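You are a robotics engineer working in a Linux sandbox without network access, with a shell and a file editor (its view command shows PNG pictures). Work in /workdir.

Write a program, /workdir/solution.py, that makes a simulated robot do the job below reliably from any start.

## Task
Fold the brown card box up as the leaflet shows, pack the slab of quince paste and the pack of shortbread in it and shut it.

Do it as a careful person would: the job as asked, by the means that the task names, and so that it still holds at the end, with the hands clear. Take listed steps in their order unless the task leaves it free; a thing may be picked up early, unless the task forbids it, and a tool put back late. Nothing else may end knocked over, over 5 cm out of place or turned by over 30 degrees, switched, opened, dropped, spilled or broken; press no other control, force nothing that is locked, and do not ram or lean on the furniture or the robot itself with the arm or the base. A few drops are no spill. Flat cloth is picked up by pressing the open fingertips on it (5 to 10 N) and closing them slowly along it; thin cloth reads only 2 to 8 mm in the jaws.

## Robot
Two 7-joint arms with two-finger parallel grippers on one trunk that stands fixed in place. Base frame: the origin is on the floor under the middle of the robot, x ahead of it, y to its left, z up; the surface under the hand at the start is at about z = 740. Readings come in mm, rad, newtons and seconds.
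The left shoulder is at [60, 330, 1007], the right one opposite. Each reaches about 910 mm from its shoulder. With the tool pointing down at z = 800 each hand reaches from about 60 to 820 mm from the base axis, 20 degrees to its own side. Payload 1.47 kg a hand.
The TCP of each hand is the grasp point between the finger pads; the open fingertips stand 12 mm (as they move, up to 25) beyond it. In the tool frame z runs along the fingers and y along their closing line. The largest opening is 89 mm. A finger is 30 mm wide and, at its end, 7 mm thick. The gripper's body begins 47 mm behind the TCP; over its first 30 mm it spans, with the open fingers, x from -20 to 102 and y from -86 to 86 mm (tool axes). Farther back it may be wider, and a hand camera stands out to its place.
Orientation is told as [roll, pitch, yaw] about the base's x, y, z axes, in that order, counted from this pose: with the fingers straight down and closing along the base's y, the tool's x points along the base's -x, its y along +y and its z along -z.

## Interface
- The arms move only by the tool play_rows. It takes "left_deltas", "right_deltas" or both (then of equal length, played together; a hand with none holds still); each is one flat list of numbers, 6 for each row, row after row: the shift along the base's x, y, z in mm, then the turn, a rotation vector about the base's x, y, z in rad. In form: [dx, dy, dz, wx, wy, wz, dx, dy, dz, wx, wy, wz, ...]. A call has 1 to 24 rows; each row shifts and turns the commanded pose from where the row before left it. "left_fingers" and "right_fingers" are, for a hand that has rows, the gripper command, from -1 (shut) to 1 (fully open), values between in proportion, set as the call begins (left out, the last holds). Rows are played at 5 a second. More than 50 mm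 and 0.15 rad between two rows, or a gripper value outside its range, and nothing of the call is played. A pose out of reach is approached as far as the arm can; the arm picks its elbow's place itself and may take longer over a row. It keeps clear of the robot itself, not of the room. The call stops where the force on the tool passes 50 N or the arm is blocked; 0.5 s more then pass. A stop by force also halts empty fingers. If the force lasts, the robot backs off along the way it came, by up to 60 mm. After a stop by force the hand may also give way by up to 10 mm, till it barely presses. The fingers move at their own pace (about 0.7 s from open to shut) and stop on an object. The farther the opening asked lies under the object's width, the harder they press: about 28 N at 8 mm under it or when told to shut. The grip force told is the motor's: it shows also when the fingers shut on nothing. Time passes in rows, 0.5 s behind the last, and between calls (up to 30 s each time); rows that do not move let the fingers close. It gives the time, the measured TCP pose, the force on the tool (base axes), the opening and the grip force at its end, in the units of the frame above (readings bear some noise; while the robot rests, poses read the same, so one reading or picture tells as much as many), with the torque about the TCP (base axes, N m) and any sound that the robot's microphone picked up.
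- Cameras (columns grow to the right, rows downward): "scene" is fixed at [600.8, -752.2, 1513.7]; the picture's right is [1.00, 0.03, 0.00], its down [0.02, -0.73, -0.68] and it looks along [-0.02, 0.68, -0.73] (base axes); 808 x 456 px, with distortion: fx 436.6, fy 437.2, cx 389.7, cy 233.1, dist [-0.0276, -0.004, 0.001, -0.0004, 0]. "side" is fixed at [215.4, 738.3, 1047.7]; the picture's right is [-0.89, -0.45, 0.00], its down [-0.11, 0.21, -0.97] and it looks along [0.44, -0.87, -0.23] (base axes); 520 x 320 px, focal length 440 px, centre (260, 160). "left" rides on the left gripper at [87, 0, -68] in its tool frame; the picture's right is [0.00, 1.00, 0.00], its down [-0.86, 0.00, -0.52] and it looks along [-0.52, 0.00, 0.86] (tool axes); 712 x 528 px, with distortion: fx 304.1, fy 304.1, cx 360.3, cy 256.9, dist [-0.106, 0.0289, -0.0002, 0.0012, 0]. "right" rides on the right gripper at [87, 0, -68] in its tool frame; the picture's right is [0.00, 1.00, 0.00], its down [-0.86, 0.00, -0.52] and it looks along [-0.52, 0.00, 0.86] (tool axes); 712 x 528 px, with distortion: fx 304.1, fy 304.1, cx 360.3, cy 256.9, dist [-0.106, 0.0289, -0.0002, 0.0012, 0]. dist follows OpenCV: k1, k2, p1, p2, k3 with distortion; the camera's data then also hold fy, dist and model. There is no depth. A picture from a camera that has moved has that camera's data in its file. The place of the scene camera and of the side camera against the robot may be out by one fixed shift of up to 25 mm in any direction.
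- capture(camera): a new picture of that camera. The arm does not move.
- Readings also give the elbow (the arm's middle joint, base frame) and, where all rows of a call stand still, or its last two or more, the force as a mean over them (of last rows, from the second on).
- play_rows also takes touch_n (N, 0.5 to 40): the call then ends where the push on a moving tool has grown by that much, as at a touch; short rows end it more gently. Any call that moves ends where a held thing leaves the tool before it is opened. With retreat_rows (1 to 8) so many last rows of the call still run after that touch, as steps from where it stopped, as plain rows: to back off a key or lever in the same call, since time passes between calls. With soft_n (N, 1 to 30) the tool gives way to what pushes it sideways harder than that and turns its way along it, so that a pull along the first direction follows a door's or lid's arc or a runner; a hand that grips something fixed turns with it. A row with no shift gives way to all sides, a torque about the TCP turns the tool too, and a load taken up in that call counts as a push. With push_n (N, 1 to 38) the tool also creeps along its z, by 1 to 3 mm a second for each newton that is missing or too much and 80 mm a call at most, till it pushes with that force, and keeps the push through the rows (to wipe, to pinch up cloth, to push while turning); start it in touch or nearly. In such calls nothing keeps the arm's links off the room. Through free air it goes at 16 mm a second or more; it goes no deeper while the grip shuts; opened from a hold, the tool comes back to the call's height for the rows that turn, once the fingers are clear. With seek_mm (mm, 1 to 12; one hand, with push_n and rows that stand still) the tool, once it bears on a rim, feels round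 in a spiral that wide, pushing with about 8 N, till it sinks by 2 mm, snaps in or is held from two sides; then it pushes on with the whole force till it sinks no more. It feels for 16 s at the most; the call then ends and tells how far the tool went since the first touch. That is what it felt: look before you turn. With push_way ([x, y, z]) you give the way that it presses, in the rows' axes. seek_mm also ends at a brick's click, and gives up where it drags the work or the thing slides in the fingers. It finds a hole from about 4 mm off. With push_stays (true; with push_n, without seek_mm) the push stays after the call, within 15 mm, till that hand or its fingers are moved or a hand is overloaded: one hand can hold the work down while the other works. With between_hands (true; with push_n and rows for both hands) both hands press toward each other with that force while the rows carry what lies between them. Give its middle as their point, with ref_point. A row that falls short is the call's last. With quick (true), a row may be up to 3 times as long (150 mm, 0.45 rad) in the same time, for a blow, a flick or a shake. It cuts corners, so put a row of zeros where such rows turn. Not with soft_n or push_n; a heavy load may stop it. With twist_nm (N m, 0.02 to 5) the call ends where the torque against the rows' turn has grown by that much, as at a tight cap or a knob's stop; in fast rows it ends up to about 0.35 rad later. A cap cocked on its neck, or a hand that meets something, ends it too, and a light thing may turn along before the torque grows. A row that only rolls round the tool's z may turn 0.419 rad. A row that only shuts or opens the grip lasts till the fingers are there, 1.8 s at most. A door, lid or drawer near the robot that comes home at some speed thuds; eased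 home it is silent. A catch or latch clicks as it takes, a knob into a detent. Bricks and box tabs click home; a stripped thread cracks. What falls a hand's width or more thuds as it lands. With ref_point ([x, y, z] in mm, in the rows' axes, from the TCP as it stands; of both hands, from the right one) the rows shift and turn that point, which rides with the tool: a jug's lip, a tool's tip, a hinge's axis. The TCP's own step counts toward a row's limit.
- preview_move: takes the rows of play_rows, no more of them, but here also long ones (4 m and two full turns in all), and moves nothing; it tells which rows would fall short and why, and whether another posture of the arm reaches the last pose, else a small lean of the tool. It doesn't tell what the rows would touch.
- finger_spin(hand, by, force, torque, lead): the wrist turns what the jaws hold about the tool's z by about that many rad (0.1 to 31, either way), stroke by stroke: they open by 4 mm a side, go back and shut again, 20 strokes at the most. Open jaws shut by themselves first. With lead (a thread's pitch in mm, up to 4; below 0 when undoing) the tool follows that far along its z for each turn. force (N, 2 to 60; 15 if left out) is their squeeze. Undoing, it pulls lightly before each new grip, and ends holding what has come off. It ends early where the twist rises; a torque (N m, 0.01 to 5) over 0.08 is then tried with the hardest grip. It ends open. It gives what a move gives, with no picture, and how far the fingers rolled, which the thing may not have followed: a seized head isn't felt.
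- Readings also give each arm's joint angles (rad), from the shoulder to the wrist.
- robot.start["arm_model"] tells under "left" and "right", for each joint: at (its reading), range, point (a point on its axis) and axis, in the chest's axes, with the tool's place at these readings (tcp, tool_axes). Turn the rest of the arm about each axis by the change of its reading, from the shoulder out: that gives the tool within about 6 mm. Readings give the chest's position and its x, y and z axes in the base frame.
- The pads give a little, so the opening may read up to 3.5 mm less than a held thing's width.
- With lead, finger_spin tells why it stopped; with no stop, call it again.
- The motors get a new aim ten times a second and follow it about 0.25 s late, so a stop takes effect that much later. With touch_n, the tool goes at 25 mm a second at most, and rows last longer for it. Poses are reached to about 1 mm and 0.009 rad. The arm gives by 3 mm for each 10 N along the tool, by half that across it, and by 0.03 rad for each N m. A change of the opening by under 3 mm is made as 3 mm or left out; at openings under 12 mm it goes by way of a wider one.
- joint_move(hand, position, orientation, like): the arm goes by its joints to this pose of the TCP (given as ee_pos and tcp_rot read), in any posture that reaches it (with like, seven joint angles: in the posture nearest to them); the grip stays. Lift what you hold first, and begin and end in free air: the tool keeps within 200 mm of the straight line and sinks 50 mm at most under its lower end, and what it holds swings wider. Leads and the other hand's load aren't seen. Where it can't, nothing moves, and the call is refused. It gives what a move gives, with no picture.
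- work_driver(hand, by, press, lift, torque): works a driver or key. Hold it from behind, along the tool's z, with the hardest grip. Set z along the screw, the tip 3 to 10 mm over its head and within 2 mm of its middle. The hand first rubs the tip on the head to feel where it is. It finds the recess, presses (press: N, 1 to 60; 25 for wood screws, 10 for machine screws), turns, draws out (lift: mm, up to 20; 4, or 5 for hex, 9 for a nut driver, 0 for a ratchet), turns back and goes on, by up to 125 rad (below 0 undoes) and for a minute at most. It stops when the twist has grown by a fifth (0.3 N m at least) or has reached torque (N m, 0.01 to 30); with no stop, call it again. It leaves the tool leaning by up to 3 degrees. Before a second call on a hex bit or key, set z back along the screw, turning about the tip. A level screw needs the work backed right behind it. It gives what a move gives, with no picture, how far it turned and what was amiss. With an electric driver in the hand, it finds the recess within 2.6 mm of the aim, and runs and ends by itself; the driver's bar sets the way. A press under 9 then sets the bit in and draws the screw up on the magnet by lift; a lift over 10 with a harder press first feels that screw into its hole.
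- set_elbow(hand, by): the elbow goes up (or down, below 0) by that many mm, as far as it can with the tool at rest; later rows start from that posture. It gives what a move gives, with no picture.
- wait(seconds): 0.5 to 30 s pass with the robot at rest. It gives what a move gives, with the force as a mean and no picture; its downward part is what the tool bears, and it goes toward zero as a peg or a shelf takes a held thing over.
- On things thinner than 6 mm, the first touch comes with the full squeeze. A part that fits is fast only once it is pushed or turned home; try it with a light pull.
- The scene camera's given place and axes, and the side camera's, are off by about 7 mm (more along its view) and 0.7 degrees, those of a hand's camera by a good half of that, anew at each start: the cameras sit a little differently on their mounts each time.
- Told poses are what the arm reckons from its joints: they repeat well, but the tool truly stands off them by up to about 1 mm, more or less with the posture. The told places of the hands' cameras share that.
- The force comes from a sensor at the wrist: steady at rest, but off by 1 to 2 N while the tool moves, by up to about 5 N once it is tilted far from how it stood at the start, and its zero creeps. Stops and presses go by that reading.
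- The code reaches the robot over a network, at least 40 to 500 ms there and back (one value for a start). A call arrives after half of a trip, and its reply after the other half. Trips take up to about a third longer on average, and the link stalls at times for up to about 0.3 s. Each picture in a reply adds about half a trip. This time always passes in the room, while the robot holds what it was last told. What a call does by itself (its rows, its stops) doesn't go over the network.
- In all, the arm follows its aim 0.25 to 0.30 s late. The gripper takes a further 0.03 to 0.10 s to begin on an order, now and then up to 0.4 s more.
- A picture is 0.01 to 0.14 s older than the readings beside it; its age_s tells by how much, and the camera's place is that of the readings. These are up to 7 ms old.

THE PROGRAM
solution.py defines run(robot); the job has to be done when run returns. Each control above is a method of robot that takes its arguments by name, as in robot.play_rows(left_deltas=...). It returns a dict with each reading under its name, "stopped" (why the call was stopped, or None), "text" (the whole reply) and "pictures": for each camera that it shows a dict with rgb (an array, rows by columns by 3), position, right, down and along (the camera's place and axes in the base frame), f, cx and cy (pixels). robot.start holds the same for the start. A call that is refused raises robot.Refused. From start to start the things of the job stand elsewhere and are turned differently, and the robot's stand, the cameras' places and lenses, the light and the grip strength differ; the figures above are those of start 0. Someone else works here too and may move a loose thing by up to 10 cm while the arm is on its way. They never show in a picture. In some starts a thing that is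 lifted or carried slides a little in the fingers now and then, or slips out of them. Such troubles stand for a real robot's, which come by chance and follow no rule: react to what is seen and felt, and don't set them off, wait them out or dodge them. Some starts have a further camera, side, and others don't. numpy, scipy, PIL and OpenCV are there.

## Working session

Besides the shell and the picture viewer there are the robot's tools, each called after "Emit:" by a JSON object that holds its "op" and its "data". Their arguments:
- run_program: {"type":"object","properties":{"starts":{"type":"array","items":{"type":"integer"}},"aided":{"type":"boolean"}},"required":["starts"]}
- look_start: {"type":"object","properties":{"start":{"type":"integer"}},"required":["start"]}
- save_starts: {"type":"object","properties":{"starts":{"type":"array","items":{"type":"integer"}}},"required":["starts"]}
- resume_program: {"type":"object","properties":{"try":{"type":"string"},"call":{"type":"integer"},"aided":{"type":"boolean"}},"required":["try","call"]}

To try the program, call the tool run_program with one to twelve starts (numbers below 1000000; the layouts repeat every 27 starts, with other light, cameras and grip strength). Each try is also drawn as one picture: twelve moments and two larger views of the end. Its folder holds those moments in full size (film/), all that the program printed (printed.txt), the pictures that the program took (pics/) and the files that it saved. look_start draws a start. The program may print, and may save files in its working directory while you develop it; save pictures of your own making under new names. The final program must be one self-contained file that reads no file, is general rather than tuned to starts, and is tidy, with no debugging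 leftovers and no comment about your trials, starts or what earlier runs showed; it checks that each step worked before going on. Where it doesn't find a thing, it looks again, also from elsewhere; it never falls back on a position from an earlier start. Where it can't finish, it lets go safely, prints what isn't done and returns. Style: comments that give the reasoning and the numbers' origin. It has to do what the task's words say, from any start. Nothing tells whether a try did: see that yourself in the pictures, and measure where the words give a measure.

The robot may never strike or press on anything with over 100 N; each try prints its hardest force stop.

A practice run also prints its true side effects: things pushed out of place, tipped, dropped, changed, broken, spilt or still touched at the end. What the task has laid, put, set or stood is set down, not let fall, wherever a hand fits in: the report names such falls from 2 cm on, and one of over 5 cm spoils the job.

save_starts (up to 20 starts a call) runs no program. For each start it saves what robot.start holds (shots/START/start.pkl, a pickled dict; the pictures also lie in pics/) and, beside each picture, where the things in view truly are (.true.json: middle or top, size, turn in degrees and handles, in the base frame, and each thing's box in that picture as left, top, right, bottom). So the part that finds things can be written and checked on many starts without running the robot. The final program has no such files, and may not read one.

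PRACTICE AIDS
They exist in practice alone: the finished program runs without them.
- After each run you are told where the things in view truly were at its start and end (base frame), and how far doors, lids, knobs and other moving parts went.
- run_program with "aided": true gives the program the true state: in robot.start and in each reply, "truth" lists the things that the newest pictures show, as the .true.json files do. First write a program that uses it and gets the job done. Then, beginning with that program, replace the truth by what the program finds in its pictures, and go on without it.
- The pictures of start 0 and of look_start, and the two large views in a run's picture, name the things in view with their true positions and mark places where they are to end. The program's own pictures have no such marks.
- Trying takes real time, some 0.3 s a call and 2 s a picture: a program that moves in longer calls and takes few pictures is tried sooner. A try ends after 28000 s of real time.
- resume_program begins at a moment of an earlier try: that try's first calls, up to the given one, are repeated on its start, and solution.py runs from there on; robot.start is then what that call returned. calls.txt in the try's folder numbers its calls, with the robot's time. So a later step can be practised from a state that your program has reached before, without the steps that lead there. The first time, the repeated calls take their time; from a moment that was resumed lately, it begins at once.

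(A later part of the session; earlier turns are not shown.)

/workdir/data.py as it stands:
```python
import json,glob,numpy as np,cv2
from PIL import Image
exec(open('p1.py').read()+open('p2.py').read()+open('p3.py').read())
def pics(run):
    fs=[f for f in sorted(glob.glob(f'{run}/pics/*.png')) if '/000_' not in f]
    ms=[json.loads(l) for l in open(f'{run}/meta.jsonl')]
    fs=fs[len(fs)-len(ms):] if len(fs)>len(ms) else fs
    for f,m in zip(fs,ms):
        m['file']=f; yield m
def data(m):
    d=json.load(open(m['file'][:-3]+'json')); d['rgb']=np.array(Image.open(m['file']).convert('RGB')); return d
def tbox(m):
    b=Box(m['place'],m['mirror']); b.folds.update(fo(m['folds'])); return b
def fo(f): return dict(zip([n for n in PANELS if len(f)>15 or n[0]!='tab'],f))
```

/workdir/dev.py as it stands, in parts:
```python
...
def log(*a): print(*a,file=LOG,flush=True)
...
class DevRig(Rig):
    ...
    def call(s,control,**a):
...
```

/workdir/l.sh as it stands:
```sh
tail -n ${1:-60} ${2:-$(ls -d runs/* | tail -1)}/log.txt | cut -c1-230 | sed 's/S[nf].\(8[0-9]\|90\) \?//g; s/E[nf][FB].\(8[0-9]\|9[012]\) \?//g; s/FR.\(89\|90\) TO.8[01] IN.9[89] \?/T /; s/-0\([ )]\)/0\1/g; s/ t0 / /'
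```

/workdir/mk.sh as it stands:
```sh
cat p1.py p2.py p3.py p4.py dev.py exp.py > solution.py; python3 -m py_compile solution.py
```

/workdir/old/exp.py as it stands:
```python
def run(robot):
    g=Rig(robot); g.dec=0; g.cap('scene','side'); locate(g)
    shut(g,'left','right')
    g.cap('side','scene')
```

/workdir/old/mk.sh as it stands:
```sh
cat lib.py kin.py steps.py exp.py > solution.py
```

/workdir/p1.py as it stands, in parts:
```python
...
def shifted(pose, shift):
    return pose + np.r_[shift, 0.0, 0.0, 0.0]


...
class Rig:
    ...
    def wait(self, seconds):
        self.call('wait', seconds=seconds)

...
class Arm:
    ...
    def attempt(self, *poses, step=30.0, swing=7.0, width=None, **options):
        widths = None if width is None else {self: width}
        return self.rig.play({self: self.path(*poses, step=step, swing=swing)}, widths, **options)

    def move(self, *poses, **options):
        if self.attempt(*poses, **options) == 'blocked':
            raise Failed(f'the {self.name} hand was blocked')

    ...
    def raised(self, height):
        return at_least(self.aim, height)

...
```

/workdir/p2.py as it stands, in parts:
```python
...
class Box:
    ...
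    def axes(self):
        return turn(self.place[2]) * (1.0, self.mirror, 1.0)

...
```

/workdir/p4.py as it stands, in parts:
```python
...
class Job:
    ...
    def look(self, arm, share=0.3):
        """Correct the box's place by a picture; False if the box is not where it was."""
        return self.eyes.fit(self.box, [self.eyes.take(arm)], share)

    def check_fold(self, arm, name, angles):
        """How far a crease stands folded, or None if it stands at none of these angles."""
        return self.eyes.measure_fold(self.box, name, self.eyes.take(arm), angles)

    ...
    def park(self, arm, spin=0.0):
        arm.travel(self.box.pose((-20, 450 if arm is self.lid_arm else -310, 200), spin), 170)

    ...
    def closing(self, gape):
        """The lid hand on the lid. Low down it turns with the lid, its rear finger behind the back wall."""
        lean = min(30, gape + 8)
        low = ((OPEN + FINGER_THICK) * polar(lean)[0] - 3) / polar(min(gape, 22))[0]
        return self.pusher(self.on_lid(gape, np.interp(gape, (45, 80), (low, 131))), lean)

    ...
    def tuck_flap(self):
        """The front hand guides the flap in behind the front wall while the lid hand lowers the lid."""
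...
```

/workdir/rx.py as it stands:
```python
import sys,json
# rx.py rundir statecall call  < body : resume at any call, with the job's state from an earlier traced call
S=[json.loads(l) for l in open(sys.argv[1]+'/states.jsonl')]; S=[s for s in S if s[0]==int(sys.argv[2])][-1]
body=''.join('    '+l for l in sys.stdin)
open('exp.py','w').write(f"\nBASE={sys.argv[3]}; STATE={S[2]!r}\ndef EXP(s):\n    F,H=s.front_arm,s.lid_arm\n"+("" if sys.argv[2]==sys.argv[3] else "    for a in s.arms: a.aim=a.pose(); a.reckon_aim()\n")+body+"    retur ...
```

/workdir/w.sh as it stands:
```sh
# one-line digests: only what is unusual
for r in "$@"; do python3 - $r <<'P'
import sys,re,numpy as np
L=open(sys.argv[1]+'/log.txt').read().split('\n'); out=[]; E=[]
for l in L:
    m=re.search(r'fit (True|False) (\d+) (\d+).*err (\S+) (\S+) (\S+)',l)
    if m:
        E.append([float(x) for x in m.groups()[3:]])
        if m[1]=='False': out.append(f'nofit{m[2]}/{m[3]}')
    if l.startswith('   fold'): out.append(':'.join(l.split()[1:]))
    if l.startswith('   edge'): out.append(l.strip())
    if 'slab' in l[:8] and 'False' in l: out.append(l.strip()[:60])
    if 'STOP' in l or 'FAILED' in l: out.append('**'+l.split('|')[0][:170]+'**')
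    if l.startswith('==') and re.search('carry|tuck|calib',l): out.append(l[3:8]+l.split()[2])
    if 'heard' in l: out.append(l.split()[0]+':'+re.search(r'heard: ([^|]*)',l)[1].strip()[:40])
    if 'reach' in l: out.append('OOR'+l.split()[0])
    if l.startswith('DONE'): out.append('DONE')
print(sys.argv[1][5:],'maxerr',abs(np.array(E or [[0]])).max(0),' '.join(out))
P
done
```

Emit:
{"op": "run_program", "data": {"starts": [91,65,67], "aided": true}}

```text
start 91: the program ran to its end; ended at 942 s after 395 calls; force stops 0; side effects: none; picture: runs/064_start91/film.png
truly, at the start (base frame, mm): brown card box middle [570.0, -191.0, 741.0], turned 17.0 degrees; slab of quince paste middle [723.0, -553.0, 748.0], turned 89.0 degrees; brown card box inside top [569.0, -190.0, 743.0], turned 17.0 degrees; pack of shortbread middle [679.0, 249.0, 748.0], turned -151.0 degrees; brown card box left lid wing middle [406.0, -4.0, 741.0], turned to 0.0 degrees (shut 90.0, open 0.0); brown card box lid flap middle [476.0, 123.0, 741.0], turned to 0.0 degrees (shut 90.0, open 0.0); brown card box lid middle [506.0, 23.0, 741.0], turned to -0.0 degrees (shut 90.0, open 0.0); brown card box left back ear middle [428.0, -116.0, 741.0], turned to 0.0 degrees (shut 90.0, open 0.0); brown card box back wall middle [537.0, -82.0, 741.0], turned to -0.0 degrees (shut 90.0, open 0.0); brown card box right lid wing middle [604.0, 55.0, 741.0], turned to 0.0 degrees (shut 90.0, open 0.0); brown card box right back ear middle [647.0, -51.0, 741.0], turned to 0.0 degrees (shut 90.0, open 0.0); brown card box left side middle [460.0, -224.0, 741.0], turned to -0.0 degrees (shut 90.0, open 0.0)
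truly, at the end (base frame, mm): brown card box middle [507.0, -121.0, 741.0], turned -2.0 degrees; slab of quince paste middle [510.0, -147.0, 751.0], turned -2.0 degrees; brown card box inside top [507.0, -120.0, 743.0], turned -2.0 degrees; pack of shortbread middle [510.0, -84.0, 751.0], turned 179.0 degrees; brown card box wall top middle [504.0, -205.0, 797.0], turned to 80.7 degrees (shut 90.0, open 0.0); brown card box front wall middle [503.0, -208.0, 769.0], turned to 89.6 degrees (shut 90.0, open 0.0); brown card box left front ear middle [446.0, -203.0, 769.0], turned to 89.6 degrees (shut 90.0, open 0.0); brown card box inner wall middle [504.0, -201.0, 770.0], turned to 98.5 degrees (shut 90.0, open 0.0); brown card box lid flap middle [504.0, -198.0, 770.0], turned to 89.0 degrees (shut 90.0, open 0.0); brown card box right front ear middle [561.0, -207.0, 769.0], turned to 89.6 degrees (shut 90.0, open 0.0); brown card box lid middle [507.0, -117.0, 795.0], turned to 91.2 degrees (shut 90.0, open 0.0); brown card box left lid wing middle [426.0, -116.0, 773.0], turned to 91.6 degrees (shut 90.0, open 0.0); brown card box left side middle [420.0, -118.0, 769.0], turned to 89.4 degrees (shut 90.0, open 0.0); brown card box right lid wing middle [588.0, -123.0, 773.0], turned to 92.3 degrees (shut 90.0, open 0.0); brown card box right side middle [594.0, -125.0, 769.0], turned to 89.4 degrees (shut 90.0, open 0.0); brown card box back wall middle [510.0, -35.0, 769.0], turned to 90.0 degrees (shut 90.0, open 0.0)
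truly, parts that move: brown card box left lid wing turns from 90 (shut) to 0 (open) degrees: 0 at the start, 0 to 153.4 on the way, 91.6 at the end; brown card box lid flap turns from 90 (shut) to 0 (open) degrees: 0 at the start, 0 to 108.7 on the way, 89 at the end; brown card box lid turns from 90 (shut) to 0 (open) degrees: -0 at the start, -1.8 to 91.2 on the way, 91.2 at the end; brown card box left back ear turns from 90 (shut) to 0 (open) degrees: 0 at the start, -2.3 to 150.3 on the way, 89.6 at the end; brown card box back wall turns from 90 (shut) to 0 (open) degrees: -0 at the start, -2.4 to 90.5 on the way, 90 at the end; brown card box right lid wing turns from 90 (shut) to 0 (open) degrees: 0 at the start, 0 to 154.6 on the way, 92.3 at the end; brown card box right back ear turns from 90 (shut) to 0 (open) degrees: 0 at the start, -3.1 to 150.5 on the way, 89.6 at the end; brown card box left side turns from 90 (shut) to 0 (open) degrees: -0 at the start, -0 to 135.6 on the way, 89.4 at the end

start 65: the program ran to its end; ended at 955 s after 368 calls; force stops 0; side effects: none; picture: runs/064_start65/film.png
truly, at the start (base frame, mm): brown card box middle [603.0, -88.0, 741.0], turned -16.0 degrees; slab of quince paste middle [638.0, -375.0, 748.0], turned 156.0 degrees; brown card box inside top [603.0, -86.0, 743.0], turned -16.0 degrees; pack of shortbread middle [638.0, 410.0, 748.0], turned -109.0 degrees; brown card box left lid wing middle [564.0, 159.0, 741.0], turned to 0.0 degrees (shut 90.0, open 0.0); brown card box left back ear middle [523.0, 52.0, 741.0], turned to 0.0 degrees (shut 90.0, open 0.0); brown card box left side middle [493.0, -57.0, 741.0], turned to -0.0 degrees (shut 90.0, open 0.0); brown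 card box lid middle [663.0, 127.0, 741.0], turned to 0.0 degrees (shut 90.0, open 0.0); brown card box back wall middle [634.0, 22.0, 741.0], turned to -0.0 degrees (shut 90.0, open 0.0); brown card box lid flap middle [691.0, 228.0, 741.0], turned to 0.0 degrees (shut 90.0, open 0.0); brown card box left front ear middle [462.0, -165.0, 741.0], turned to -0.0 degrees (shut 90.0, open 0.0); brown card box right lid wing middle [764.0, 103.0, 741.0], turned to 0.0 degrees (shut 90.0, open 0.0); brown card box right back ear middle [743.0, -10.0, 741.0], turned to 0.0 degrees (shut 90.0, open 0.0)
truly, at the end (base frame, mm): brown card box middle [559.0, -116.0, 741.0], turned -1.0 degrees; slab of quince paste middle [562.0, -149.0, 751.0], turned -180.0 degrees; brown card box inside top [559.0, -115.0, 743.0], turned -1.0 degrees; pack of shortbread middle [562.0, -79.0, 751.0], turned 180.0 degrees; brown card box wall top middle [558.0, -200.0, 797.0], turned to 81.2 degrees (shut 90.0, open 0.0); brown card box front wall middle [558.0, -203.0, 769.0], turned to 89.6 degrees (shut 90.0, open 0.0); brown card box left front ear middle [501.0, -199.0, 769.0], turned to 89.6 degrees (shut 90.0, open 0.0); brown card box inner wall middle [558.0, -196.0, 770.0], turned to 97.9 degrees (shut 90.0, open 0.0); brown card box lid flap middle [558.0, -192.0, 769.0], turned to 86.4 degrees (shut 90.0, open 0.0); brown card box right front ear middle [616.0, -200.0, 769.0], turned to 89.6 degrees (shut 90.0, open 0.0); brown card box lid middle [559.0, -110.0, 794.0], turned to 93.5 degrees (shut 90.0, open 0.0); brown card box left side middle [472.0, -116.0, 769.0], turned to 89.5 degrees (shut 90.0, open 0.0); brown card box left lid wing middle [478.0, -112.0, 773.0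], turned to 91.7 degrees (shut 90.0, open 0.0); brown card box right side middle [646.0, -117.0, 769.0], turned to 89.5 degrees (shut 90.0, open 0.0); brown card box right lid wing middle [640.0, -113.0, 773.0], turned to 91.7 degrees (shut 90.0, open 0.0); brown card box back wall middle [560.0, -29.0, 769.0], turned to 88.0 degrees (shut 90.0, open 0.0)
truly, parts that move: brown card box left lid wing turns from 90 (shut) to 0 (open) degrees: 0 at the start, 0 to 153.4 on the way, 91.7 at the end; brown card box left back ear turns from 90 (shut) to 0 (open) degrees: 0 at the start, -2.3 to 148.5 on the way, 90 at the end; brown card box left side turns from 90 (shut) to 0 (open) degrees: -0 at the start, -0 to 135.6 on the way, 89.5 at the end; brown card box lid turns from 90 (shut) to 0 (open) degrees: 0 at the start, -0.4 to 93.5 on the way, 93.5 at the end; brown card box back wall turns from 90 (shut) to 0 (open) degrees: -0 at the start, -2.1 to 90.4 on the way, 88 at the end; brown card box lid flap turns from 90 (shut) to 0 (open) degrees: 0 at the start, 0 to 107.9 on the way, 86.4 at the end; brown card box left front ear turns from 90 (shut) to 0 (open) degrees: -0 at the start, -2.4 to 145.9 on the way, 89.6 at the end; brown card box right lid wing turns from 90 (shut) to 0 (open) degrees: 0 at the start, 0 to 153.6 on the way, 91.7 at the end

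start 67: the program ran to its end; ended at 975 s after 409 calls; force stops 0; side effects: none; picture: runs/064_start67/film.png
truly, at the start (base frame, mm): brown card box middle [605.0, 46.0, 741.0], turned -11.0 degrees; slab of quince paste middle [694.0, -311.0, 748.0], turned 97.0 degrees; brown card box inside top [606.0, 47.0, 743.0], turned -11.0 degrees; pack of shortbread middle [687.0, 447.0, 748.0], turned 176.0 degrees; brown card box left lid wing middle [547.0, 288.0, 741.0], turned to 0.0 degrees (shut 90.0, open 0.0); brown card box left back ear middle [515.0, 178.0, 741.0], turned to 0.0 degrees (shut 90.0, open 0.0); brown card box lid middle [648.0, 265.0, 741.0], turned to 0.0 degrees (shut 90.0, open 0.0); brown card box lid flap middle [668.0, 367.0, 741.0], turned to 0.0 degrees (shut 90.0, open 0.0); brown card box back wall middle [627.0, 158.0, 741.0], turned to -0.0 degrees (shut 90.0, open 0.0); brown card box left side middle [493.0, 68.0, 741.0], turned to -0.0 degrees (shut 90.0, open 0.0); brown card box right lid wing middle [750.0, 248.0, 741.0], turned to 0.0 degrees (shut 90.0, open 0.0); brown card box right back ear middle [739.0, 134.0, 741.0], turned to 0.0 degrees (shut 90.0, open 0.0); brown card box left front ear middle [472.0, -43.0, 741.0], turned to -0.0 degrees (shut 90.0, open 0.0)
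truly, at the end (base frame, mm): brown card box middle [548.0, -114.0, 741.0], turned -5.0 degrees; slab of quince paste middle [548.0, -146.0, 751.0], turned 175.0 degrees; brown card box inside top [548.0, -112.0, 743.0], turned -5.0 degrees; pack of shortbread middle [551.0, -76.0, 751.0], turned 175.0 degrees; brown card box wall top middle [541.0, -197.0, 797.0], turned to 81.0 degrees (shut 90.0, open 0.0); brown card box front wall middle [540.0, -200.0, 769.0], turned to 89.6 degrees (shut 90.0, open 0.0); brown card box left front ear middle [483.0, -192.0, 769.0], turned to 89.6 degrees (shut 90.0, open 0.0); brown card box inner wall middle [541.0, -193.0, 770.0], turned to 98.2 degrees (shut 90.0, open 0.0); brown card box lid flap middle [541.0, -190.0, 770.0], turned to 88.9 degrees (shut 90.0, open 0.0); brown card box right front ear middle [598.0, -202.0, 769.0], turned to 89.6 degrees (shut 90.0, open 0.0); brown card box lid middle [548.0, -109.0, 795.0], turned to 91.3 degrees (shut 90.0, open 0.0); brown card box left lid wing middle [467.0, -104.0, 773.0], turned to 91.4 degrees (shut 90.0, open 0.0); brown card box left side middle [462.0, -106.0, 769.0], turned to 89.4 degrees (shut 90.0, open 0.0); brown card box right lid wing middle [629.0, -119.0, 773.0], turned to 92.7 degrees (shut 90.0, open 0.0); brown card box right side middle [634.0, -121.0, 769.0], turned to 89.4 degrees (shut 90.0, open 0.0); brown card box back wall middle [556.0, -27.0, 769.0], turned to 90.0 degrees (shut 90.0, open 0.0)
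truly, parts that move: brown card box left lid wing turns from 90 (shut) to 0 (open) degrees: 0 at the start, 0 to 153.1 on the way, 91.4 at the end; brown card box left back ear turns from 90 (shut) to 0 (open) degrees: 0 at the start, -2 to 151 on the way, 89.6 at the end; brown card box lid turns from 90 (shut) to 0 (open) degrees: 0 at the start, -1.6 to 91.3 on the way, 91.3 at the end; brown card box lid flap turns from 90 (shut) to 0 (open) degrees: 0 at the start, -0.1 to 109.6 on the way, 88.9 at the end; brown card box back wall turns from 90 (shut) to 0 (open) degrees: -0 at the start, -1.7 to 90.4 on the way, 90 at the end; brown card box left side turns from 90 (shut) to 0 (open) degrees: -0 at the start, -0 to 135.4 on the way, 89.4 at the end; brown card box right lid wing turns from 90 (shut) to 0 (open) degrees: 0 at the start, 0 to 155.3 on the way, 92.7 at the end; brown card box right back ear turns from 90 (shut) to 0 (open) degrees: 0 at the start, -1.8 to 149.1 on the way, 89.6 at the end
```

```bash
cd /workdir; sh w.sh runs/064*
```

```text
064_start65 maxerr [4.3 5.3 1. ] edge 454.0 calib31 Sf:81.5:0.43 nofit13/23 Sn:84.3:0.39 EnF:86.2:0.46 EfF:87.5:0.48 EfB:89.6:0.50 EnB:92.2:0.43 TO:40.6:25.00 tuck_173 187:click, click BA:25.0:38.50 Wf:91.7:0.33 Wn:92.6:0.44 FL:62.9:39.00 carry302 carry320 BA:12.6:65.50 tuck_355 LI:90.6:124.00 DONE
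064_start67 maxerr [2.6 1.6 0.8] edge 450.0 calib75 Sf:81.2:0.39 nofit17/18 Sn:83.1:0.41 EnF:88.6:0.41 EfF:86.7:0.46 EfB:88.7:0.43 EnB:89.3:0.46 TO:42.0:24.00 tuck_216 234:click, click TOUCH BA:25.0:39.00 Wf:92.4:0.38 Wn:92.6:0.46 FL:63.0:42.00 carry343 carry361 BA:10.8:39.00 tuck_396 LI:86.4:72.00 DONE
064_start91 maxerr [3.8 3.8 0.8] edge 402.0 calib45 Sf:81.5:0.44 nofit19/22 Sn:83.2:0.45 EnF:86.2:0.46 EfF:86.1:0.49 EfB:88.3:0.43 EnB:90.5:0.48 TO:40.5:20.00 tuck_186 200:click, click BA:25.0:33.50 nofit6/62 Wf:92.3:0.41 Wn:92.7:0.48 FL:62.8:41.00 carry329 carry348 BA:11.1:71.50 tuck_382 LI:90.0:54.00 DONE
```

Emit:
{"op": "run_program", "data": {"starts": [74,75,76], "aided": true}}

```text
start 74: the program ran to its end; ended at 992 s after 374 calls; force stops 0; side effects: none; picture: runs/065_start74/film.png
truly, at the start (base frame, mm): brown card box middle [538.0, -178.0, 741.0], turned 9.0 degrees; slab of quince paste middle [678.0, -569.0, 748.0], turned -81.0 degrees; brown card box inside top [537.0, -177.0, 743.0], turned 9.0 degrees; pack of shortbread middle [694.0, 221.0, 748.0], turned -158.0 degrees; brown card box left front ear middle [443.0, -308.0, 741.0], turned to -0.0 degrees (shut 90.0, open 0.0); brown card box inner wall middle [566.0, -352.0, 741.0], turned to -0.0 degrees (shut 90.0, open 0.0); brown card box wall top middle [561.0, -322.0, 741.0], turned to -0.0 degrees (shut 90.0, open 0.0); brown card box front wall middle [556.0, -291.0, 741.0], turned to -0.0 degrees (shut 90.0, open 0.0); brown card box lid middle [502.0, 42.0, 741.0], turned to 0.0 degrees (shut 90.0, open 0.0); brown card box left lid wing middle [399.0, 29.0, 741.0], turned to 0.0 degrees (shut 90.0, open 0.0); brown card box back wall middle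 [519.0, -66.0, 741.0], turned to -0.0 degrees (shut 90.0, open 0.0); brown card box left back ear middle [407.0, -86.0, 741.0], turned to 0.0 degrees (shut 90.0, open 0.0); brown card box lid flap middle [485.0, 145.0, 741.0], turned to 0.0 degrees (shut 90.0, open 0.0); brown card box left side middle [425.0, -197.0, 741.0], turned to -0.0 degrees (shut 90.0, open 0.0); brown card box right lid wing middle [603.0, 62.0, 741.0], turned to 0.0 degrees (shut 90.0, open 0.0); brown card box right front ear middle [668.0, -271.0, 741.0], turned to -0.0 degrees (shut 90.0, open 0.0)
truly, at the end (base frame, mm): brown card box middle [516.0, -133.0, 741.0], turned 0.0 degrees; slab of quince paste middle [519.0, -165.0, 751.0], turned 0.0 degrees; brown card box inside top [516.0, -132.0, 743.0], turned 0.0 degrees; pack of shortbread middle [520.0, -95.0, 751.0], turned -180.0 degrees; brown card box wall top middle [516.0, -217.0, 797.0], turned to 80.8 degrees (shut 90.0, open 0.0); brown card box front wall middle [516.0, -220.0, 769.0], turned to 89.6 degrees (shut 90.0, open 0.0); brown card box inner wall middle [516.0, -213.0, 770.0], turned to 98.4 degrees (shut 90.0, open 0.0); brown card box left front ear middle [458.0, -217.0, 769.0], turned to 89.6 degrees (shut 90.0, open 0.0); brown card box lid flap middle [516.0, -209.0, 770.0], turned to 86.4 degrees (shut 90.0, open 0.0); brown card box right front ear middle [573.0, -217.0, 769.0], turned to 89.6 degrees (shut 90.0, open 0.0); brown card box lid middle [516.0, -126.0, 795.0], turned to 93.4 degrees (shut 90.0, open 0.0); brown card box left side middle [429.0, -134.0, 769.0], turned to 89.5 degrees (shut 90.0, open 0.0); brown card box left lid wing middle [434.0, -129.0, 773.0], turned to 91.4 degrees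 (shut 90.0, open 0.0); brown card box right side middle [602.0, -133.0, 769.0], turned to 89.5 degrees (shut 90.0, open 0.0); brown card box right lid wing middle [597.0, -129.0, 773.0], turned to 90.7 degrees (shut 90.0, open 0.0); brown card box back wall middle [515.0, -46.0, 769.0], turned to 87.8 degrees (shut 90.0, open 0.0)
truly, parts that move: brown card box left front ear turns from 90 (shut) to 0 (open) degrees: -0 at the start, -3.7 to 144 on the way, 89.6 at the end; brown card box inner wall turns from 90 (shut) to 0 (open) degrees: -0 at the start, -0.3 to 109.6 on the way, 98.4 at the end; brown card box wall top turns from 90 (shut) to 0 (open) degrees: -0 at the start, -0 to 94.6 on the way, 80.8 at the end; brown card box front wall turns from 90 (shut) to 0 (open) degrees: -0 at the start, -0 to 91.4 on the way, 89.6 at the end; brown card box lid turns from 90 (shut) to 0 (open) degrees: 0 at the start, -0.4 to 93.4 on the way, 93.4 at the end; brown card box left lid wing turns from 90 (shut) to 0 (open) degrees: 0 at the start, 0 to 153.4 on the way, 91.4 at the end; brown card box back wall turns from 90 (shut) to 0 (open) degrees: -0 at the start, -1.2 to 90.5 on the way, 87.8 at the end; brown card box left back ear turns from 90 (shut) to 0 (open) degrees: 0 at the start, -3.6 to 152.4 on the way, 89.8 at the end

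start 75: the program ran to its end; ended at 977 s after 400 calls; force stops 0; side effects: none; picture: runs/065_start75/film.png
truly, at the start (base frame, mm): brown card box middle [631.0, -96.0, 741.0], turned 8.0 degrees; slab of quince paste middle [486.0, -430.0, 748.0], turned 0.0 degrees; brown card box inside top [631.0, -94.0, 743.0], turned 8.0 degrees; pack of shortbread middle [687.0, 302.0, 748.0], turned 91.0 degrees; brown card box left front ear middle [533.0, -223.0, 741.0], turned to -0.0 degrees (shut 90.0, open 0.0); brown card box left side middle [518.0, -111.0, 741.0], turned to -0.0 degrees (shut 90.0, open 0.0); brown card box left back ear middle [503.0, 0.0, 741.0], turned to 0.0 degrees (shut 90.0, open 0.0); brown card box front wall middle [646.0, -209.0, 741.0], turned to -0.0 degrees (shut 90.0, open 0.0); brown card box wall top middle [651.0, -239.0, 741.0], turned to -0.0 degrees (shut 90.0, open 0.0); brown card box inner wall middle [655.0, -270.0, 741.0], turned to -0.0 degrees (shut 90.0, open 0.0); brown card box back wall middle [615.0, 18.0, 741.0], turned to -0.0 degrees (shut 90.0, open 0.0)
truly, at the end (base frame, mm): brown card box middle [463.0, -117.0, 741.0], turned -2.0 degrees; slab of quince paste middle [465.0, -148.0, 751.0], turned -2.0 degrees; brown card box inside top [463.0, -115.0, 743.0], turned -2.0 degrees; pack of shortbread middle [468.0, -79.0, 751.0], turned 178.0 degrees; brown card box wall top middle [460.0, -200.0, 797.0], turned to 81.0 degrees (shut 90.0, open 0.0); brown card box front wall middle [460.0, -204.0, 769.0], turned to 89.6 degrees (shut 90.0, open 0.0); brown card box inner wall middle [460.0, -197.0, 770.0], turned to 98.2 degrees (shut 90.0, open 0.0); brown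 card box left front ear middle [402.0, -198.0, 769.0], turned to 89.6 degrees (shut 90.0, open 0.0); brown card box lid flap middle [460.0, -192.0, 770.0], turned to 87.1 degrees (shut 90.0, open 0.0); brown card box right front ear middle [517.0, -203.0, 769.0], turned to 89.6 degrees (shut 90.0, open 0.0); brown card box lid middle [464.0, -111.0, 795.0], turned to 92.9 degrees (shut 90.0, open 0.0); brown card box left lid wing middle [382.0, -110.0, 773.0], turned to 91.3 degrees (shut 90.0, open 0.0); brown card box left side middle [377.0, -113.0, 769.0], turned to 89.4 degrees (shut 90.0, open 0.0); brown card box right lid wing middle [545.0, -117.0, 773.0], turned to 92.4 degrees (shut 90.0, open 0.0); brown card box right side middle [550.0, -121.0, 769.0], turned to 89.4 degrees (shut 90.0, open 0.0); brown card box back wall middle [467.0, -30.0, 769.0], turned to 88.5 degrees (shut 90.0, open 0.0)
truly, parts that move: brown card box left front ear turns from 90 (shut) to 0 (open) degrees: -0 at the start, -2.1 to 143.3 on the way, 89.6 at the end; brown card box left side turns from 90 (shut) to 0 (open) degrees: -0 at the start, -0 to 135.4 on the way, 89.4 at the end; brown card box left back ear turns from 90 (shut) to 0 (open) degrees: 0 at the start, -2.1 to 149.2 on the way, 89.5 at the end; brown card box front wall turns from 90 (shut) to 0 (open) degrees: -0 at the start, -0 to 92.7 on the way, 89.6 at the end; brown card box wall top turns from 90 (shut) to 0 (open) degrees: -0 at the start, -0.1 to 96.4 on the way, 81 at the end; brown card box inner wall turns from 90 (shut) to 0 (open) degrees: -0 at the start, -0 to 109.4 on the way, 98.2 at the end; brown card box back wall turns from 90 (shut) to 0 (open) degrees: -0 at the start, -2.4 to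 90.4 on the way, 88.5 at the end; brown card box lid flap turns from 90 (shut) to 0 (open) degrees: 0 at the start, 0 to 107.6 on the way, 87.1 at the end

start 76: the program ran to its end; ended at 925 s after 378 calls; force stops 1, the hardest at 50 N; side effects: none; picture: runs/065_start76/film.png
truly, at the start (base frame, mm): brown card box middle [653.0, -36.0, 741.0], turned -5.0 degrees; slab of quince paste middle [614.0, -387.0, 748.0], turned -27.0 degrees; brown card box inside top [653.0, -34.0, 743.0], turned -5.0 degrees; pack of shortbread middle [648.0, 440.0, 748.0], turned 117.0 degrees; brown card box left back ear middle [548.0, 86.0, 741.0], turned to 0.0 degrees (shut 90.0, open 0.0); brown card box left lid wing middle [567.0, 198.0, 741.0], turned to 0.0 degrees (shut 90.0, open 0.0); brown card box left side middle [539.0, -27.0, 741.0], turned to -0.0 degrees (shut 90.0, open 0.0); brown card box lid middle [670.0, 187.0, 741.0], turned to 0.0 degrees (shut 90.0, open 0.0); brown card box back wall middle [662.0, 78.0, 741.0], turned to -0.0 degrees (shut 90.0, open 0.0); brown card box lid flap middle [678.0, 291.0, 741.0], turned to 0.0 degrees (shut 90.0, open 0.0); brown card box left front ear middle [530.0, -139.0, 741.0], turned to -0.0 degrees (shut 90.0, open 0.0)
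truly, at the end (base frame, mm): brown card box middle [564.0, -116.0, 741.0], turned 0.0 degrees; slab of quince paste middle [569.0, -141.0, 751.0], turned 0.0 degrees; brown card box inside top [564.0, -114.0, 743.0], turned 0.0 degrees; pack of shortbread middle [567.0, -77.0, 751.0], turned -180.0 degrees; brown card box wall top middle [564.0, -200.0, 797.0], turned to 80.9 degrees (shut 90.0, open 0.0); brown card box front wall middle [564.0, -203.0, 769.0], turned to 89.6 degrees (shut 90.0, open 0.0); brown card box inner wall middle [564.0, -196.0, 770.0], turned to 98.2 degrees (shut 90.0, open 0.0); brown card box left front ear middle [506.0, -200.0, 769.0], turned to 89.6 degrees (shut 90.0, open 0.0); brown card box lid flap middle [564.0, -192.0, 772.0], turned to 88.3 degrees (shut 90.0, open 0.0); brown card box right front ear middle [621.0, -199.0, 769.0], turned to 89.6 degrees (shut 90.0, open 0.0); brown card box lid middle [564.0, -110.0, 796.0], turned to 91.8 degrees (shut 90.0, open 0.0); brown card box left lid wing middle [482.0, -113.0, 774.0], turned to 91.3 degrees (shut 90.0, open 0.0); brown card box left side middle [477.0, -116.0, 769.0], turned to 89.3 degrees (shut 90.0, open 0.0); brown card box right lid wing middle [645.0, -113.0, 774.0], turned to 92.6 degrees (shut 90.0, open 0.0); brown card box right side middle [651.0, -116.0, 769.0], turned to 89.3 degrees (shut 90.0, open 0.0); brown card box back wall middle [564.0, -29.0, 769.0], turned to 88.9 degrees (shut 90.0, open 0.0)
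truly, parts that move: brown card box left back ear turns from 90 (shut) to 0 (open) degrees: 0 at the start, -3.4 to 148.9 on the way, 89.5 at the end; brown card box left lid wing turns from 90 (shut) to 0 (open) degrees: 0 at the start, 0 to 152.8 on the way, 91.3 at the end; brown card box left side turns from 90 (shut) to 0 (open) degrees: -0 at the start, -0 to 136.2 on the way, 89.3 at the end; brown card box lid turns from 90 (shut) to 0 (open) degrees: 0 at the start, -0.4 to 91.8 on the way, 91.8 at the end; brown card box back wall turns from 90 (shut) to 0 (open) degrees: -0 at the start, -1.3 to 90.5 on the way, 88.9 at the end; brown card box lid flap turns from 90 (shut) to 0 (open) degrees: 0 at the start, 0 to 108.2 on the way, 88.3 at the end; brown card box left front ear turns from 90 (shut) to 0 (open) degrees: -0 at the start, -3.4 to 142.6 on the way, 89.6 at the end; brown card box inner wall turns from 90 (shut) to 0 (open) degrees: -0 at the start, -0 to 108.8 on the way, 98.2 at the end
```

```bash
cd /workdir; sh w.sh runs/065*; mkdir -p old/v065; cp p1.py p2.py p3.py p4.py old/v065/; grep -n -B6 -A6 STOP runs/065_start76/log.txt | cut -c1-220
```

```text
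065_start74 maxerr [3.3 3.  0.9] edge 406.0 calib41 Sf:81.5:0.37 nofit18/23 Sn:84.1:0.40 EnF:86.0:0.41 EfF:88.1:0.48 EfB:89.0:0.48 EnB:86.7:0.45 TO:42.0:25.00 tuck_180 193:click, click BA:25.0:37.00 nofit24/105 Wf:90.7:0.40 Wn:92.6:0.46 FL:62.4:41.00 carry308 carry327 BA:16.0:58.00 tuck_361 LI:92.1:59.00 DONE
065_start75 maxerr [2.6 1.7 0.8] edge 354.0 calib51 Sf:81.4:0.38 nofit17/46 Sn:84.3:0.38 EnF:89.2:0.44 EfF:85.7:0.47 EfB:88.4:0.48 EnB:86.9:0.44 TO:42.8:28.00 tuck_190 209:click, click BA:25.0:36.50 nofit65/136 Wf:92.9:0.42 Wn:91.8:0.46 FL:63.0:42.00 carry322 carry334 carry352 nofit42/153 BA:15.6:51.00 tuck_387 LI:89.4:31.00 DONE
065_start76 maxerr [3.9 4.  1.1] edge 454.0 calib41 Sf:82.5:0.37 nofit10/44 Sn:84.2:0.38 EnF:85.4:0.43 EfF:86.7:0.49 EfB:89.1:0.44 EnB:89.4:0.45 TO:44.0:28.00 tuck_181 **191 tuck_inner_wall:1132 F(1 -81 12) f(0 -0 0) w16 STOP stopped in row 4 (left hand): the force on the tool passed i ** 202:click, click BA:25.0:33.50 nofit43/115 Wf:92.5:0.41 Wn:91.9:0.46 FL:63.0:42.00 carry312 carry330 BA:14.6:69.00 tuck_365 LI:90.4:154.00 DONE
192-185 tuck_inner_wall:1128 Hf(0 2 28) F(0 -68 54) f(-2 2 8) w43  | 563 -116 0 t0 FR=90 TO=71 IN=12 Sn=84 EnF=108 EnB=88 Sf=84 EfF=108 EfB=88
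193-186 tuck_inner_wall:1129 Hf(-0 2 28) F(0 -67 13) f(0 -0 5) w42  | 563 -116 0 t0 FR=90 TO=98 IN=43 Sn=90 EnF=91 EnB=88 Sf=90 EfF=91 EfB=88
194-187 tuck_inner_wall:1129 Hf(0 2 28) F(-1 -67 5) f(0 2 3) w42  | 563 -116 0 t0 FR=90 TO=98 IN=45 Sn=90 EnF=90 EnB=88 Sf=90 EfF=90 EfB=88
195-188 tuck_inner_wall:1132 Hf(0 2 28) F(-1 -75 4) f(2 1 -1) w28 LEFT | 563 -117 0 t0 FR=89 TO=96 IN=63 Sn=90 EnF=90 EnB=88 Sf=90 EfF=90 EfB=88
196-189 tuck_inner_wall:1132 Hf(-0 2 28) F(-1 -74 4) f(-0 -0 -4) w29  | 563 -117 0 t0 FR=89 TO=96 IN=62 Sn=90 EnF=90 EnB=88 Sf=90 EfF=90 EfB=88
197-190 tuck_inner_wall:1132 Hf(-0 2 29) F(-1 -78 7) f(-2 -1 -9) w22  | 563 -117 0 t1 FR=89 TO=82 IN=84 Sn=89 EnF=90 EnB=88 Sf=89 EfF=90 EfB=88
198:191 tuck_inner_wall:1132 F(1 -81 12) f(0 -0 0) w16 STOP stopped in row 4 (left hand): the force on the tool passed i | 562 -116 0 t0 FR=90 TO=70 IN=109 Sn=88 EnF=90 EnB=88 Sf=88 EfF=90 EfB=88
199-192 tuck_inner_wall:1132 H(-3 26 7) f(-1 1 28) w0  | 563 -116 -0 t0 FR=90 TO=70 IN=109 Sn=88 EnF=90 EnB=88 Sf=88 EfF=90 EfB=88
200-193 tuck_inner_wall:1132 Hf(-1 1 27) F(-1 -82 14) f(0 -0 0) w16  
201-194 tuck_inner_wall:1132 Hf(-1 1 28) F(-1 -83 13) f(-1 2 2) w11  
202-195 tuck_inner_wall:1132 Hf(-1 1 28) F(-1 -84 13) f(-1 2 3) w9  | 563 -117 -0 t0 FR=90 TO=72 IN=108 Sn=88 EnF=90 EnB=88 Sf=88 EfF=90 EfB=88
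203-196 tuck_inner_wall:1134 Hf(0 -0 26) F(-1 -84 12) f(-1 1 29) w9  | 563 -117 -0 t0 FR=90 TO=76 IN=105 Sn=88 EnF=90 EnB=88 Sf=88 EfF=90 EfB=88
204-197 tuck_inner_wall:1135 Hf(-1 0 28) F(-1 -84 12) f(0 -0 0) w30  | 563 -117 -0 t0 FR=90 TO=78 IN=102 Sn=89 EnF=90 EnB=88 Sf=89 EfF=90 EfB=88
```

View /workdir/runs/065_start76/film.png

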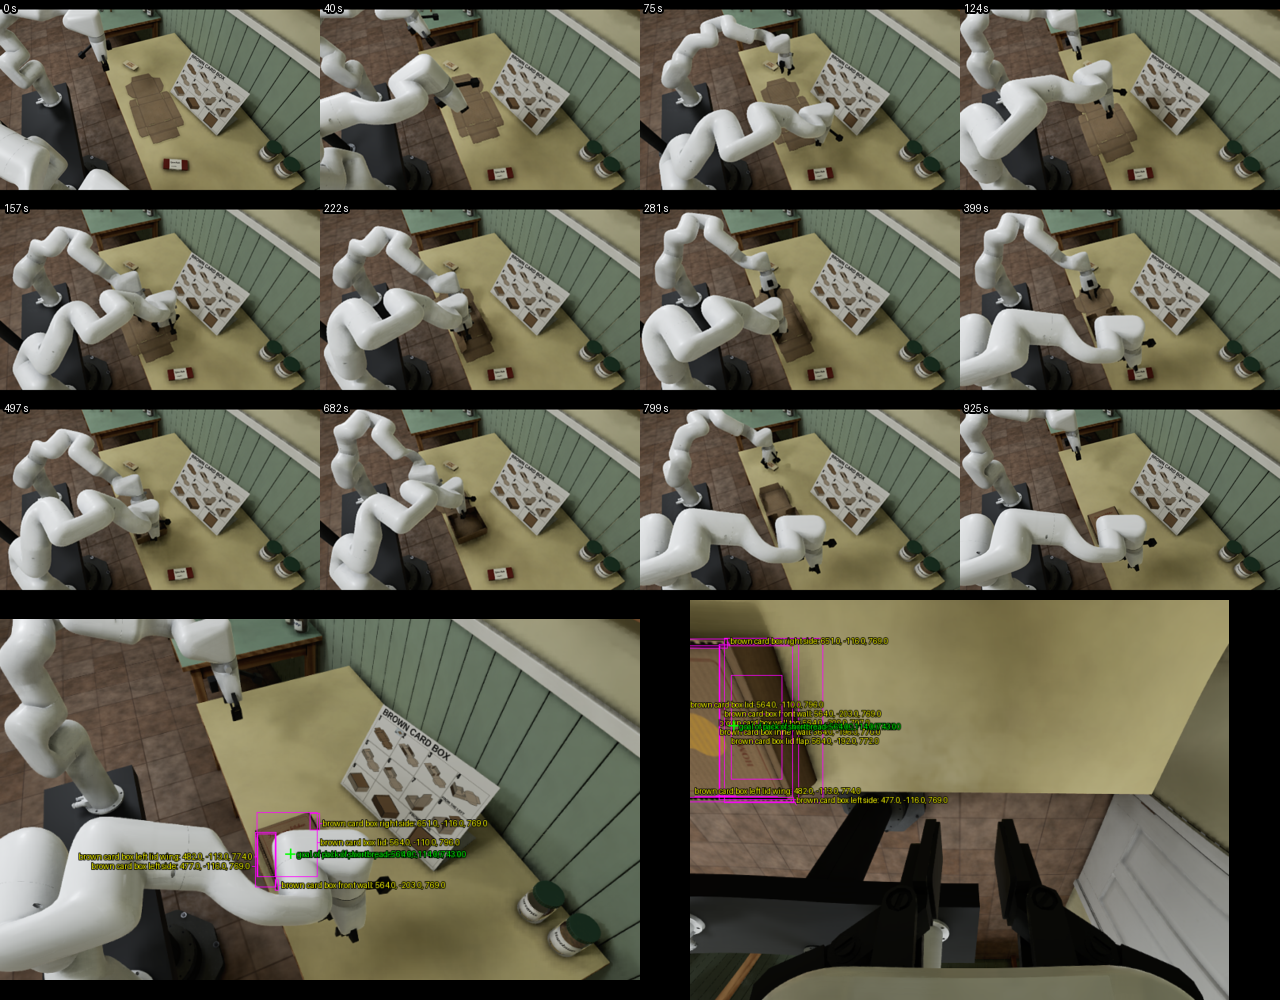

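```bash
cd /workdir; python3 rx.py runs/065_start74 361 361 <<'E'
# first try without the guiding hand: the flap is not tucked
arm=H
arm.move(*[s.closing(g) for g in range(32,21,-2)])
log('res',arm.attempt(*[s.closing(g) for g in range(21,-2,-1)],touch_n=20.0))
s.rig.wait(5)
arm.move(shifted(arm.aim, s.box.axes() @ (0, 6, 12)), step=2)
arm.move(shifted(arm.aim, s.box.axes() @ (0, 40, 120)))
s.box.folds.update(back=88.0, lid=93.0, flap=87.0)
s.look(arm)
s.rig.call('capture',camera='scene')
log('lid',s.check_fold(arm, 'lid', np.arange(45, 97, 1.0)))
s.lid_arm.move(s.lid_arm.raised(200), *[s.closing(gape) for gape in np.arange(70, 32, -2.5)])
log('retry',s.tuck_flap())
s.rig.call('capture',camera='scene')
for a in s.arms: s.park(a)
E
sh mk.sh
```

```text
(no output)
```

Emit:
{"op": "resume_program", "data": {"try": "runs/065_start74", "call": 361, "aided": true}}

```text
start 74: the program ran to its end; ended at 1020 s after 25 calls; force stops 0; side effects: none; picture: runs/066_start74/film.png
truly, at the start (base frame, mm): brown card box middle [538.0, -178.0, 741.0], turned 9.0 degrees; slab of quince paste middle [678.0, -569.0, 748.0], turned -81.0 degrees; brown card box inside top [537.0, -177.0, 743.0], turned 9.0 degrees; pack of shortbread middle [694.0, 221.0, 748.0], turned -158.0 degrees; brown card box left front ear middle [443.0, -308.0, 741.0], turned to -0.0 degrees (shut 90.0, open 0.0); brown card box inner wall middle [566.0, -352.0, 741.0], turned to -0.0 degrees (shut 90.0, open 0.0); brown card box wall top middle [561.0, -322.0, 741.0], turned to -0.0 degrees (shut 90.0, open 0.0); brown card box front wall middle [556.0, -291.0, 741.0], turned to -0.0 degrees (shut 90.0, open 0.0); brown card box lid middle [502.0, 42.0, 741.0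], turned to 0.0 degrees (shut 90.0, open 0.0); brown card box left lid wing middle [399.0, 29.0, 741.0], turned to 0.0 degrees (shut 90.0, open 0.0); brown card box back wall middle [519.0, -66.0, 741.0], turned to -0.0 degrees (shut 90.0, open 0.0); brown card box left back ear middle [407.0, -86.0, 741.0], turned to 0.0 degrees (shut 90.0, open 0.0); brown card box lid flap middle [485.0, 145.0, 741.0], turned to 0.0 degrees (shut 90.0, open 0.0); brown card box left side middle [425.0, -197.0, 741.0], turned to -0.0 degrees (shut 90.0, open 0.0); brown card box right lid wing middle [603.0, 62.0, 741.0], turned to 0.0 degrees (shut 90.0, open 0.0); brown card box right front ear middle [668.0, -271.0, 741.0], turned to -0.0 degrees (shut 90.0, open 0.0)
truly, at the end (base frame, mm): brown card box middle [517.0, -132.0, 741.0], turned 0.0 degrees; slab of quince paste middle [520.0, -183.0, 751.0], turned -1.0 degrees; brown card box inside top [517.0, -130.0, 743.0], turned 0.0 degrees; pack of shortbread middle [522.0, -130.0, 751.0], turned 179.0 degrees; brown card box wall top middle [517.0, -216.0, 797.0], turned to 81.0 degrees (shut 90.0, open 0.0); brown card box front wall middle [517.0, -219.0, 769.0], turned to 89.6 degrees (shut 90.0, open 0.0); brown card box inner wall middle [517.0, -212.0, 770.0], turned to 98.2 degrees (shut 90.0, open 0.0); brown card box left front ear middle [460.0, -216.0, 770.0], turned to 89.6 degrees (shut 90.0, open 0.0); brown card box right front ear middle [575.0, -215.0, 770.0], turned to 89.6 degrees (shut 90.0, open 0.0); brown card box lid flap middle [516.0, -7.0, 924.0], turned to 70.7 degrees (shut 90.0, open 0.0); brown card box lid middle [516.0, 11.0, 835.0], turned to 75.9 degrees (shut 90.0, open 0.0); brown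 card box left lid wing middle [435.0, -10.0, 839.0], turned to 91.8 degrees (shut 90.0, open 0.0); brown card box right lid wing middle [598.0, -10.0, 839.0], turned to 91.0 degrees (shut 90.0, open 0.0); brown card box left side middle [430.0, -132.0, 769.0], turned to 89.0 degrees (shut 90.0, open 0.0); brown card box right side middle [604.0, -132.0, 769.0], turned to 89.0 degrees (shut 90.0, open 0.0); brown card box back wall middle [516.0, -18.0, 747.0], turned to 12.1 degrees (shut 90.0, open 0.0)
truly, parts that move: brown card box left front ear turns from 90 (shut) to 0 (open) degrees: -0 at the start, -3.7 to 144 on the way, 89.6 at the end; brown card box inner wall turns from 90 (shut) to 0 (open) degrees: -0 at the start, -0.3 to 109.6 on the way, 98.2 at the end; brown card box wall top turns from 90 (shut) to 0 (open) degrees: -0 at the start, -0 to 94.6 on the way, 81 at the end; brown card box front wall turns from 90 (shut) to 0 (open) degrees: -0 at the start, -0 to 91.4 on the way, 89.6 at the end; brown card box lid turns from 90 (shut) to 0 (open) degrees: 0 at the start, -0.4 to 126.8 on the way, 75.9 at the end; brown card box left lid wing turns from 90 (shut) to 0 (open) degrees: 0 at the start, 0 to 153.4 on the way, 91.8 at the end; brown card box back wall turns from 90 (shut) to 0 (open) degrees: -0 at the start, -1.2 to 90.5 on the way, 12.1 at the end; brown card box left back ear turns from 90 (shut) to 0 (open) degrees: 0 at the start, -3.6 to 158.3 on the way, 93.7 at the end
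```

```bash
cd /workdir; sh l.sh 50
```

```text
362 H(0 46 53) f(1 0 1) w89  | 515 -133 0 T BA=90 LI=67 FL=62 Wn=92 Wf=91 
363 H(1 42 42) f(0 0 6) w90  | 516 -133 0 T BA=90 LI=86 FL=39 Wn=92 Wf=91 
res None
364 Hf(-1 -1 6)  | 516 -133 0 T BA=90 LI=86 FL=37 Wn=92 Wf=91 
365 H(1 45 44) f(0 1 2) w89 LEFT | 516 -133 0 T BA=90 LI=86 FL=39 Wn=92 Wf=91 
366 H(0 50 49) f(0 0 0) w88  | 516 -133 0 T BA=88 LI=86 FL=50 Wn=92 Wf=91 
367 H(0 89 169) f(0 0 0) w88  | 516 -133 0 T BA=62 LI=56 FL=51 Wn=92 Wf=91 
   fit False 29 153 moved 0.0 0.0 0.0 err 0.3 0.4 0.4 
   fold LI None 7.00
lid None
371 H(2 56 72) f(-1 4 10) w91  | 518 -147 0 T LI=114 FL=115 Wn=110 EnB=128 Wf=110 EfB=128
== tuck_flap 371 981s
372 tuck_flap:1381 H(3 49 66) f(-5 7 24) w91  | 519 -151 0 T LI=118 FL=118 Wn=112 EnB=136 Wf=112 EfB=136
373 tuck_flap:1382 Hf(-5 6 23) F(-1 -109 106) f(0 0 0) w30  | 519 -151 0 T LI=119 FL=118 Wn=112 EnB=137 Wf=112 EfB=136
374 tuck_flap:1383 Hf(-4 6 23) F(0 -82 77) f(0 0 0) w30  | 519 -151 0 T LI=119 FL=118 Wn=112 EnB=137 Wf=112 EfB=137
375 tuck_flap:1385 H(3 40 56) f(2 -3 11) w91 F(0 -83 62) f(0 0 0) w30  | 519 -151 0 T LI=126 FL=118 Wn=112 EnB=150 Wf=112 EfB=150
376 tuck_flap:1387 Hf(2 -4 11) F(0 -142 122) f(0 0 0) w30  | 518 -153 0 T LI=126 FL=118 Wn=112 EnB=150 Wf=112 EfB=150
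377 tuck_flap:1388 H(1 38 53) f(0 0 2) w89 LEFT | 518 -150 0 T BA=4 LI=126 FL=118 Wn=112 EnB=152 Wf=113 EfB=152
378 tuck_flap:1388 H(1 38 48) f(1 -6 12) w89  | 518 -144 0 T BA=11 LI=127 FL=118 Wn=113 EnB=157 Wf=113 EfB=156
379 tuck_flap:1389 Hf(0 -4 13)  | 518 -142 0 T BA=11 LI=127 FL=118 Wn=114 EnB=156 Wf=114 EfB=156
380 tuck_flap:1390 H(0 49 49) f(-1 -1 1) w89  | 517 -132 0 T BA=11 LI=126 FL=118 Wn=110 EnB=158 Wf=111 EfB=158
381 tuck_flap:1391 H(-1 90 169) f(0 0 0) w88  | 517 -132 0 T BA=17 LI=78 FL=71 Wn=92 EnB=94 Wf=91 EfB=94
   fit True 90 246 moved 4.0 -0.3 0.0 err 3.3 -0.3 0.4 
   fold LI 91.0 60.00
retry True
385 park:933 H(-20 450 199) f(0 0 0) w88  | 517 -132 0 T BA?17 LI?78 FL=71 Wn=92 EnB=94 Wf=91 EfB=94
386 park:933 F(-21 -310 200) f(0 0 0) w30  | 517 -132 0 T BA=12 LI=76 FL=71 Wn=92 EnB?94 Wf=91 EfB?94
DONE | 517 -132 0 T BA=12 LI=76 FL=71 Wn=92 EnB?94 Wf=91 EfB?94 [([520.0, -183.0, 751.0], -1.0), ([522.0, -130.0, 751.0], 179.0)]
```

```bash
cd /workdir; for r in runs/059* runs/062* runs/064* runs/065*; do echo $r $(grep -B1 "fold LI" $r/log.txt | cut -c1-60); done; ls runs/066_start74/pics runs/065_start74/pics | tail -20; cat t18.py
```

```text
runs/059_start54 fit True 111 149 moved 1.3 -0.1 0.4 err 0.2 -0.1 0.8 fold LI 89.9 54.00
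runs/059_start55
runs/059_start57 fit True 245 332 moved 2.0 0.6 0.3 err 0.5 -0.3 0.3 fold LI 90.1 122.00
runs/059_start69
runs/062_start59 fit True 111 157 moved 0.5 -0.6 0.4 err 1.2 0.1 0.3 fold LI 90.0 28.00
runs/062_start63 fit True 237 339 moved -0.4 2.4 0.3 err 1.3 1.1 0.2 fold LI 90.3 146.00
runs/062_start64
runs/062_start70 fit True 247 334 moved 2.1 1.6 0.2 err 0.0 -0.2 0.3 fold LI 87.1 77.00
runs/062_start96 fit True 228 269 moved 4.1 -0.4 -0.6 err 1.5 0.1 -0.4 fold LI 89.0 55.00
runs/064_start65 fit True 205 249 moved -0.2 2.1 0.1 err 1.2 1.9 0.5 fold LI 90.6 124.00
runs/064_start67 fit True 221 279 moved 2.2 2.4 -0.2 err 0.3 1.0 0.2 fold LI 86.4 72.00
runs/064_start91 fit True 129 165 moved 1.1 1.3 -0.0 err 0.0 0.2 0.0 fold LI 90.0 54.00
runs/065_start74 fit True 165 206 moved 0.9 -0.5 0.4 err 1.6 0.5 0.5 fold LI 92.1 59.00
runs/065_start75 fit True 206 276 moved 3.0 1.6 0.1 err 2.6 1.0 -0.1 fold LI 89.4 31.00
runs/065_start76 fit True 149 196 moved -0.6 0.6 0.3 err 0.7 0.8 0.5 fold LI 90.4 154.00
403_left.json
403_left.png
422_left.json
422_left.png
423_left.json
423_left.png

runs/066_start74/pics:
420_left.json
420_left.png
421_scene.json
421_scene.png
422_left.json
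422_left.png
434_left.json
434_left.png
435_left.json
435_left.png
436_scene.json
436_scene.png
import sys
exec(open('data.py').read())
out=[]
for run,n in (('runs/059_start69',237),('runs/059_start54',None)):
    S=[json.loads(l) for l in open(run+'/states.jsonl')]
    for m in pics(run):
        if m['n']==n or (n is None and m['tag']=='look/lift_lid' and m['n']>330):
            st=[s for s in S if s[0]<=m['n']][-1][2]
            cam=Camera(); k=0 if m['cam']=='left' else 1; cam.mount,cam.table=vec(*st['cams'][k][0]),vec(*st['cams'][k][1])
            p=Picture(data(m),cam); b=Box(m['est'],m['mirror']); b.folds.update(fo(m['estfolds']))
            im=p.data['rgb'].copy(); nums,px,nr,c=p.find_edges(b,st['edge'],14)
            for o in b.outlines():
                q=np.vstack([np.linspace(a,c_,12) for a,c_ in zip(o,np.roll(o,-1,0))]); cv2.polylines(im,[p.pixels(q).astype(np.int32)],True,(0,255,255),1)
            for x in px: cv2.circle(im,tuple(int(v) for v in x),2,(255,0,0),-1)
            print(m['n'],len(nums),c); out.append(im)
Image.fromarray(np.hstack(out)).save('v.png')
```

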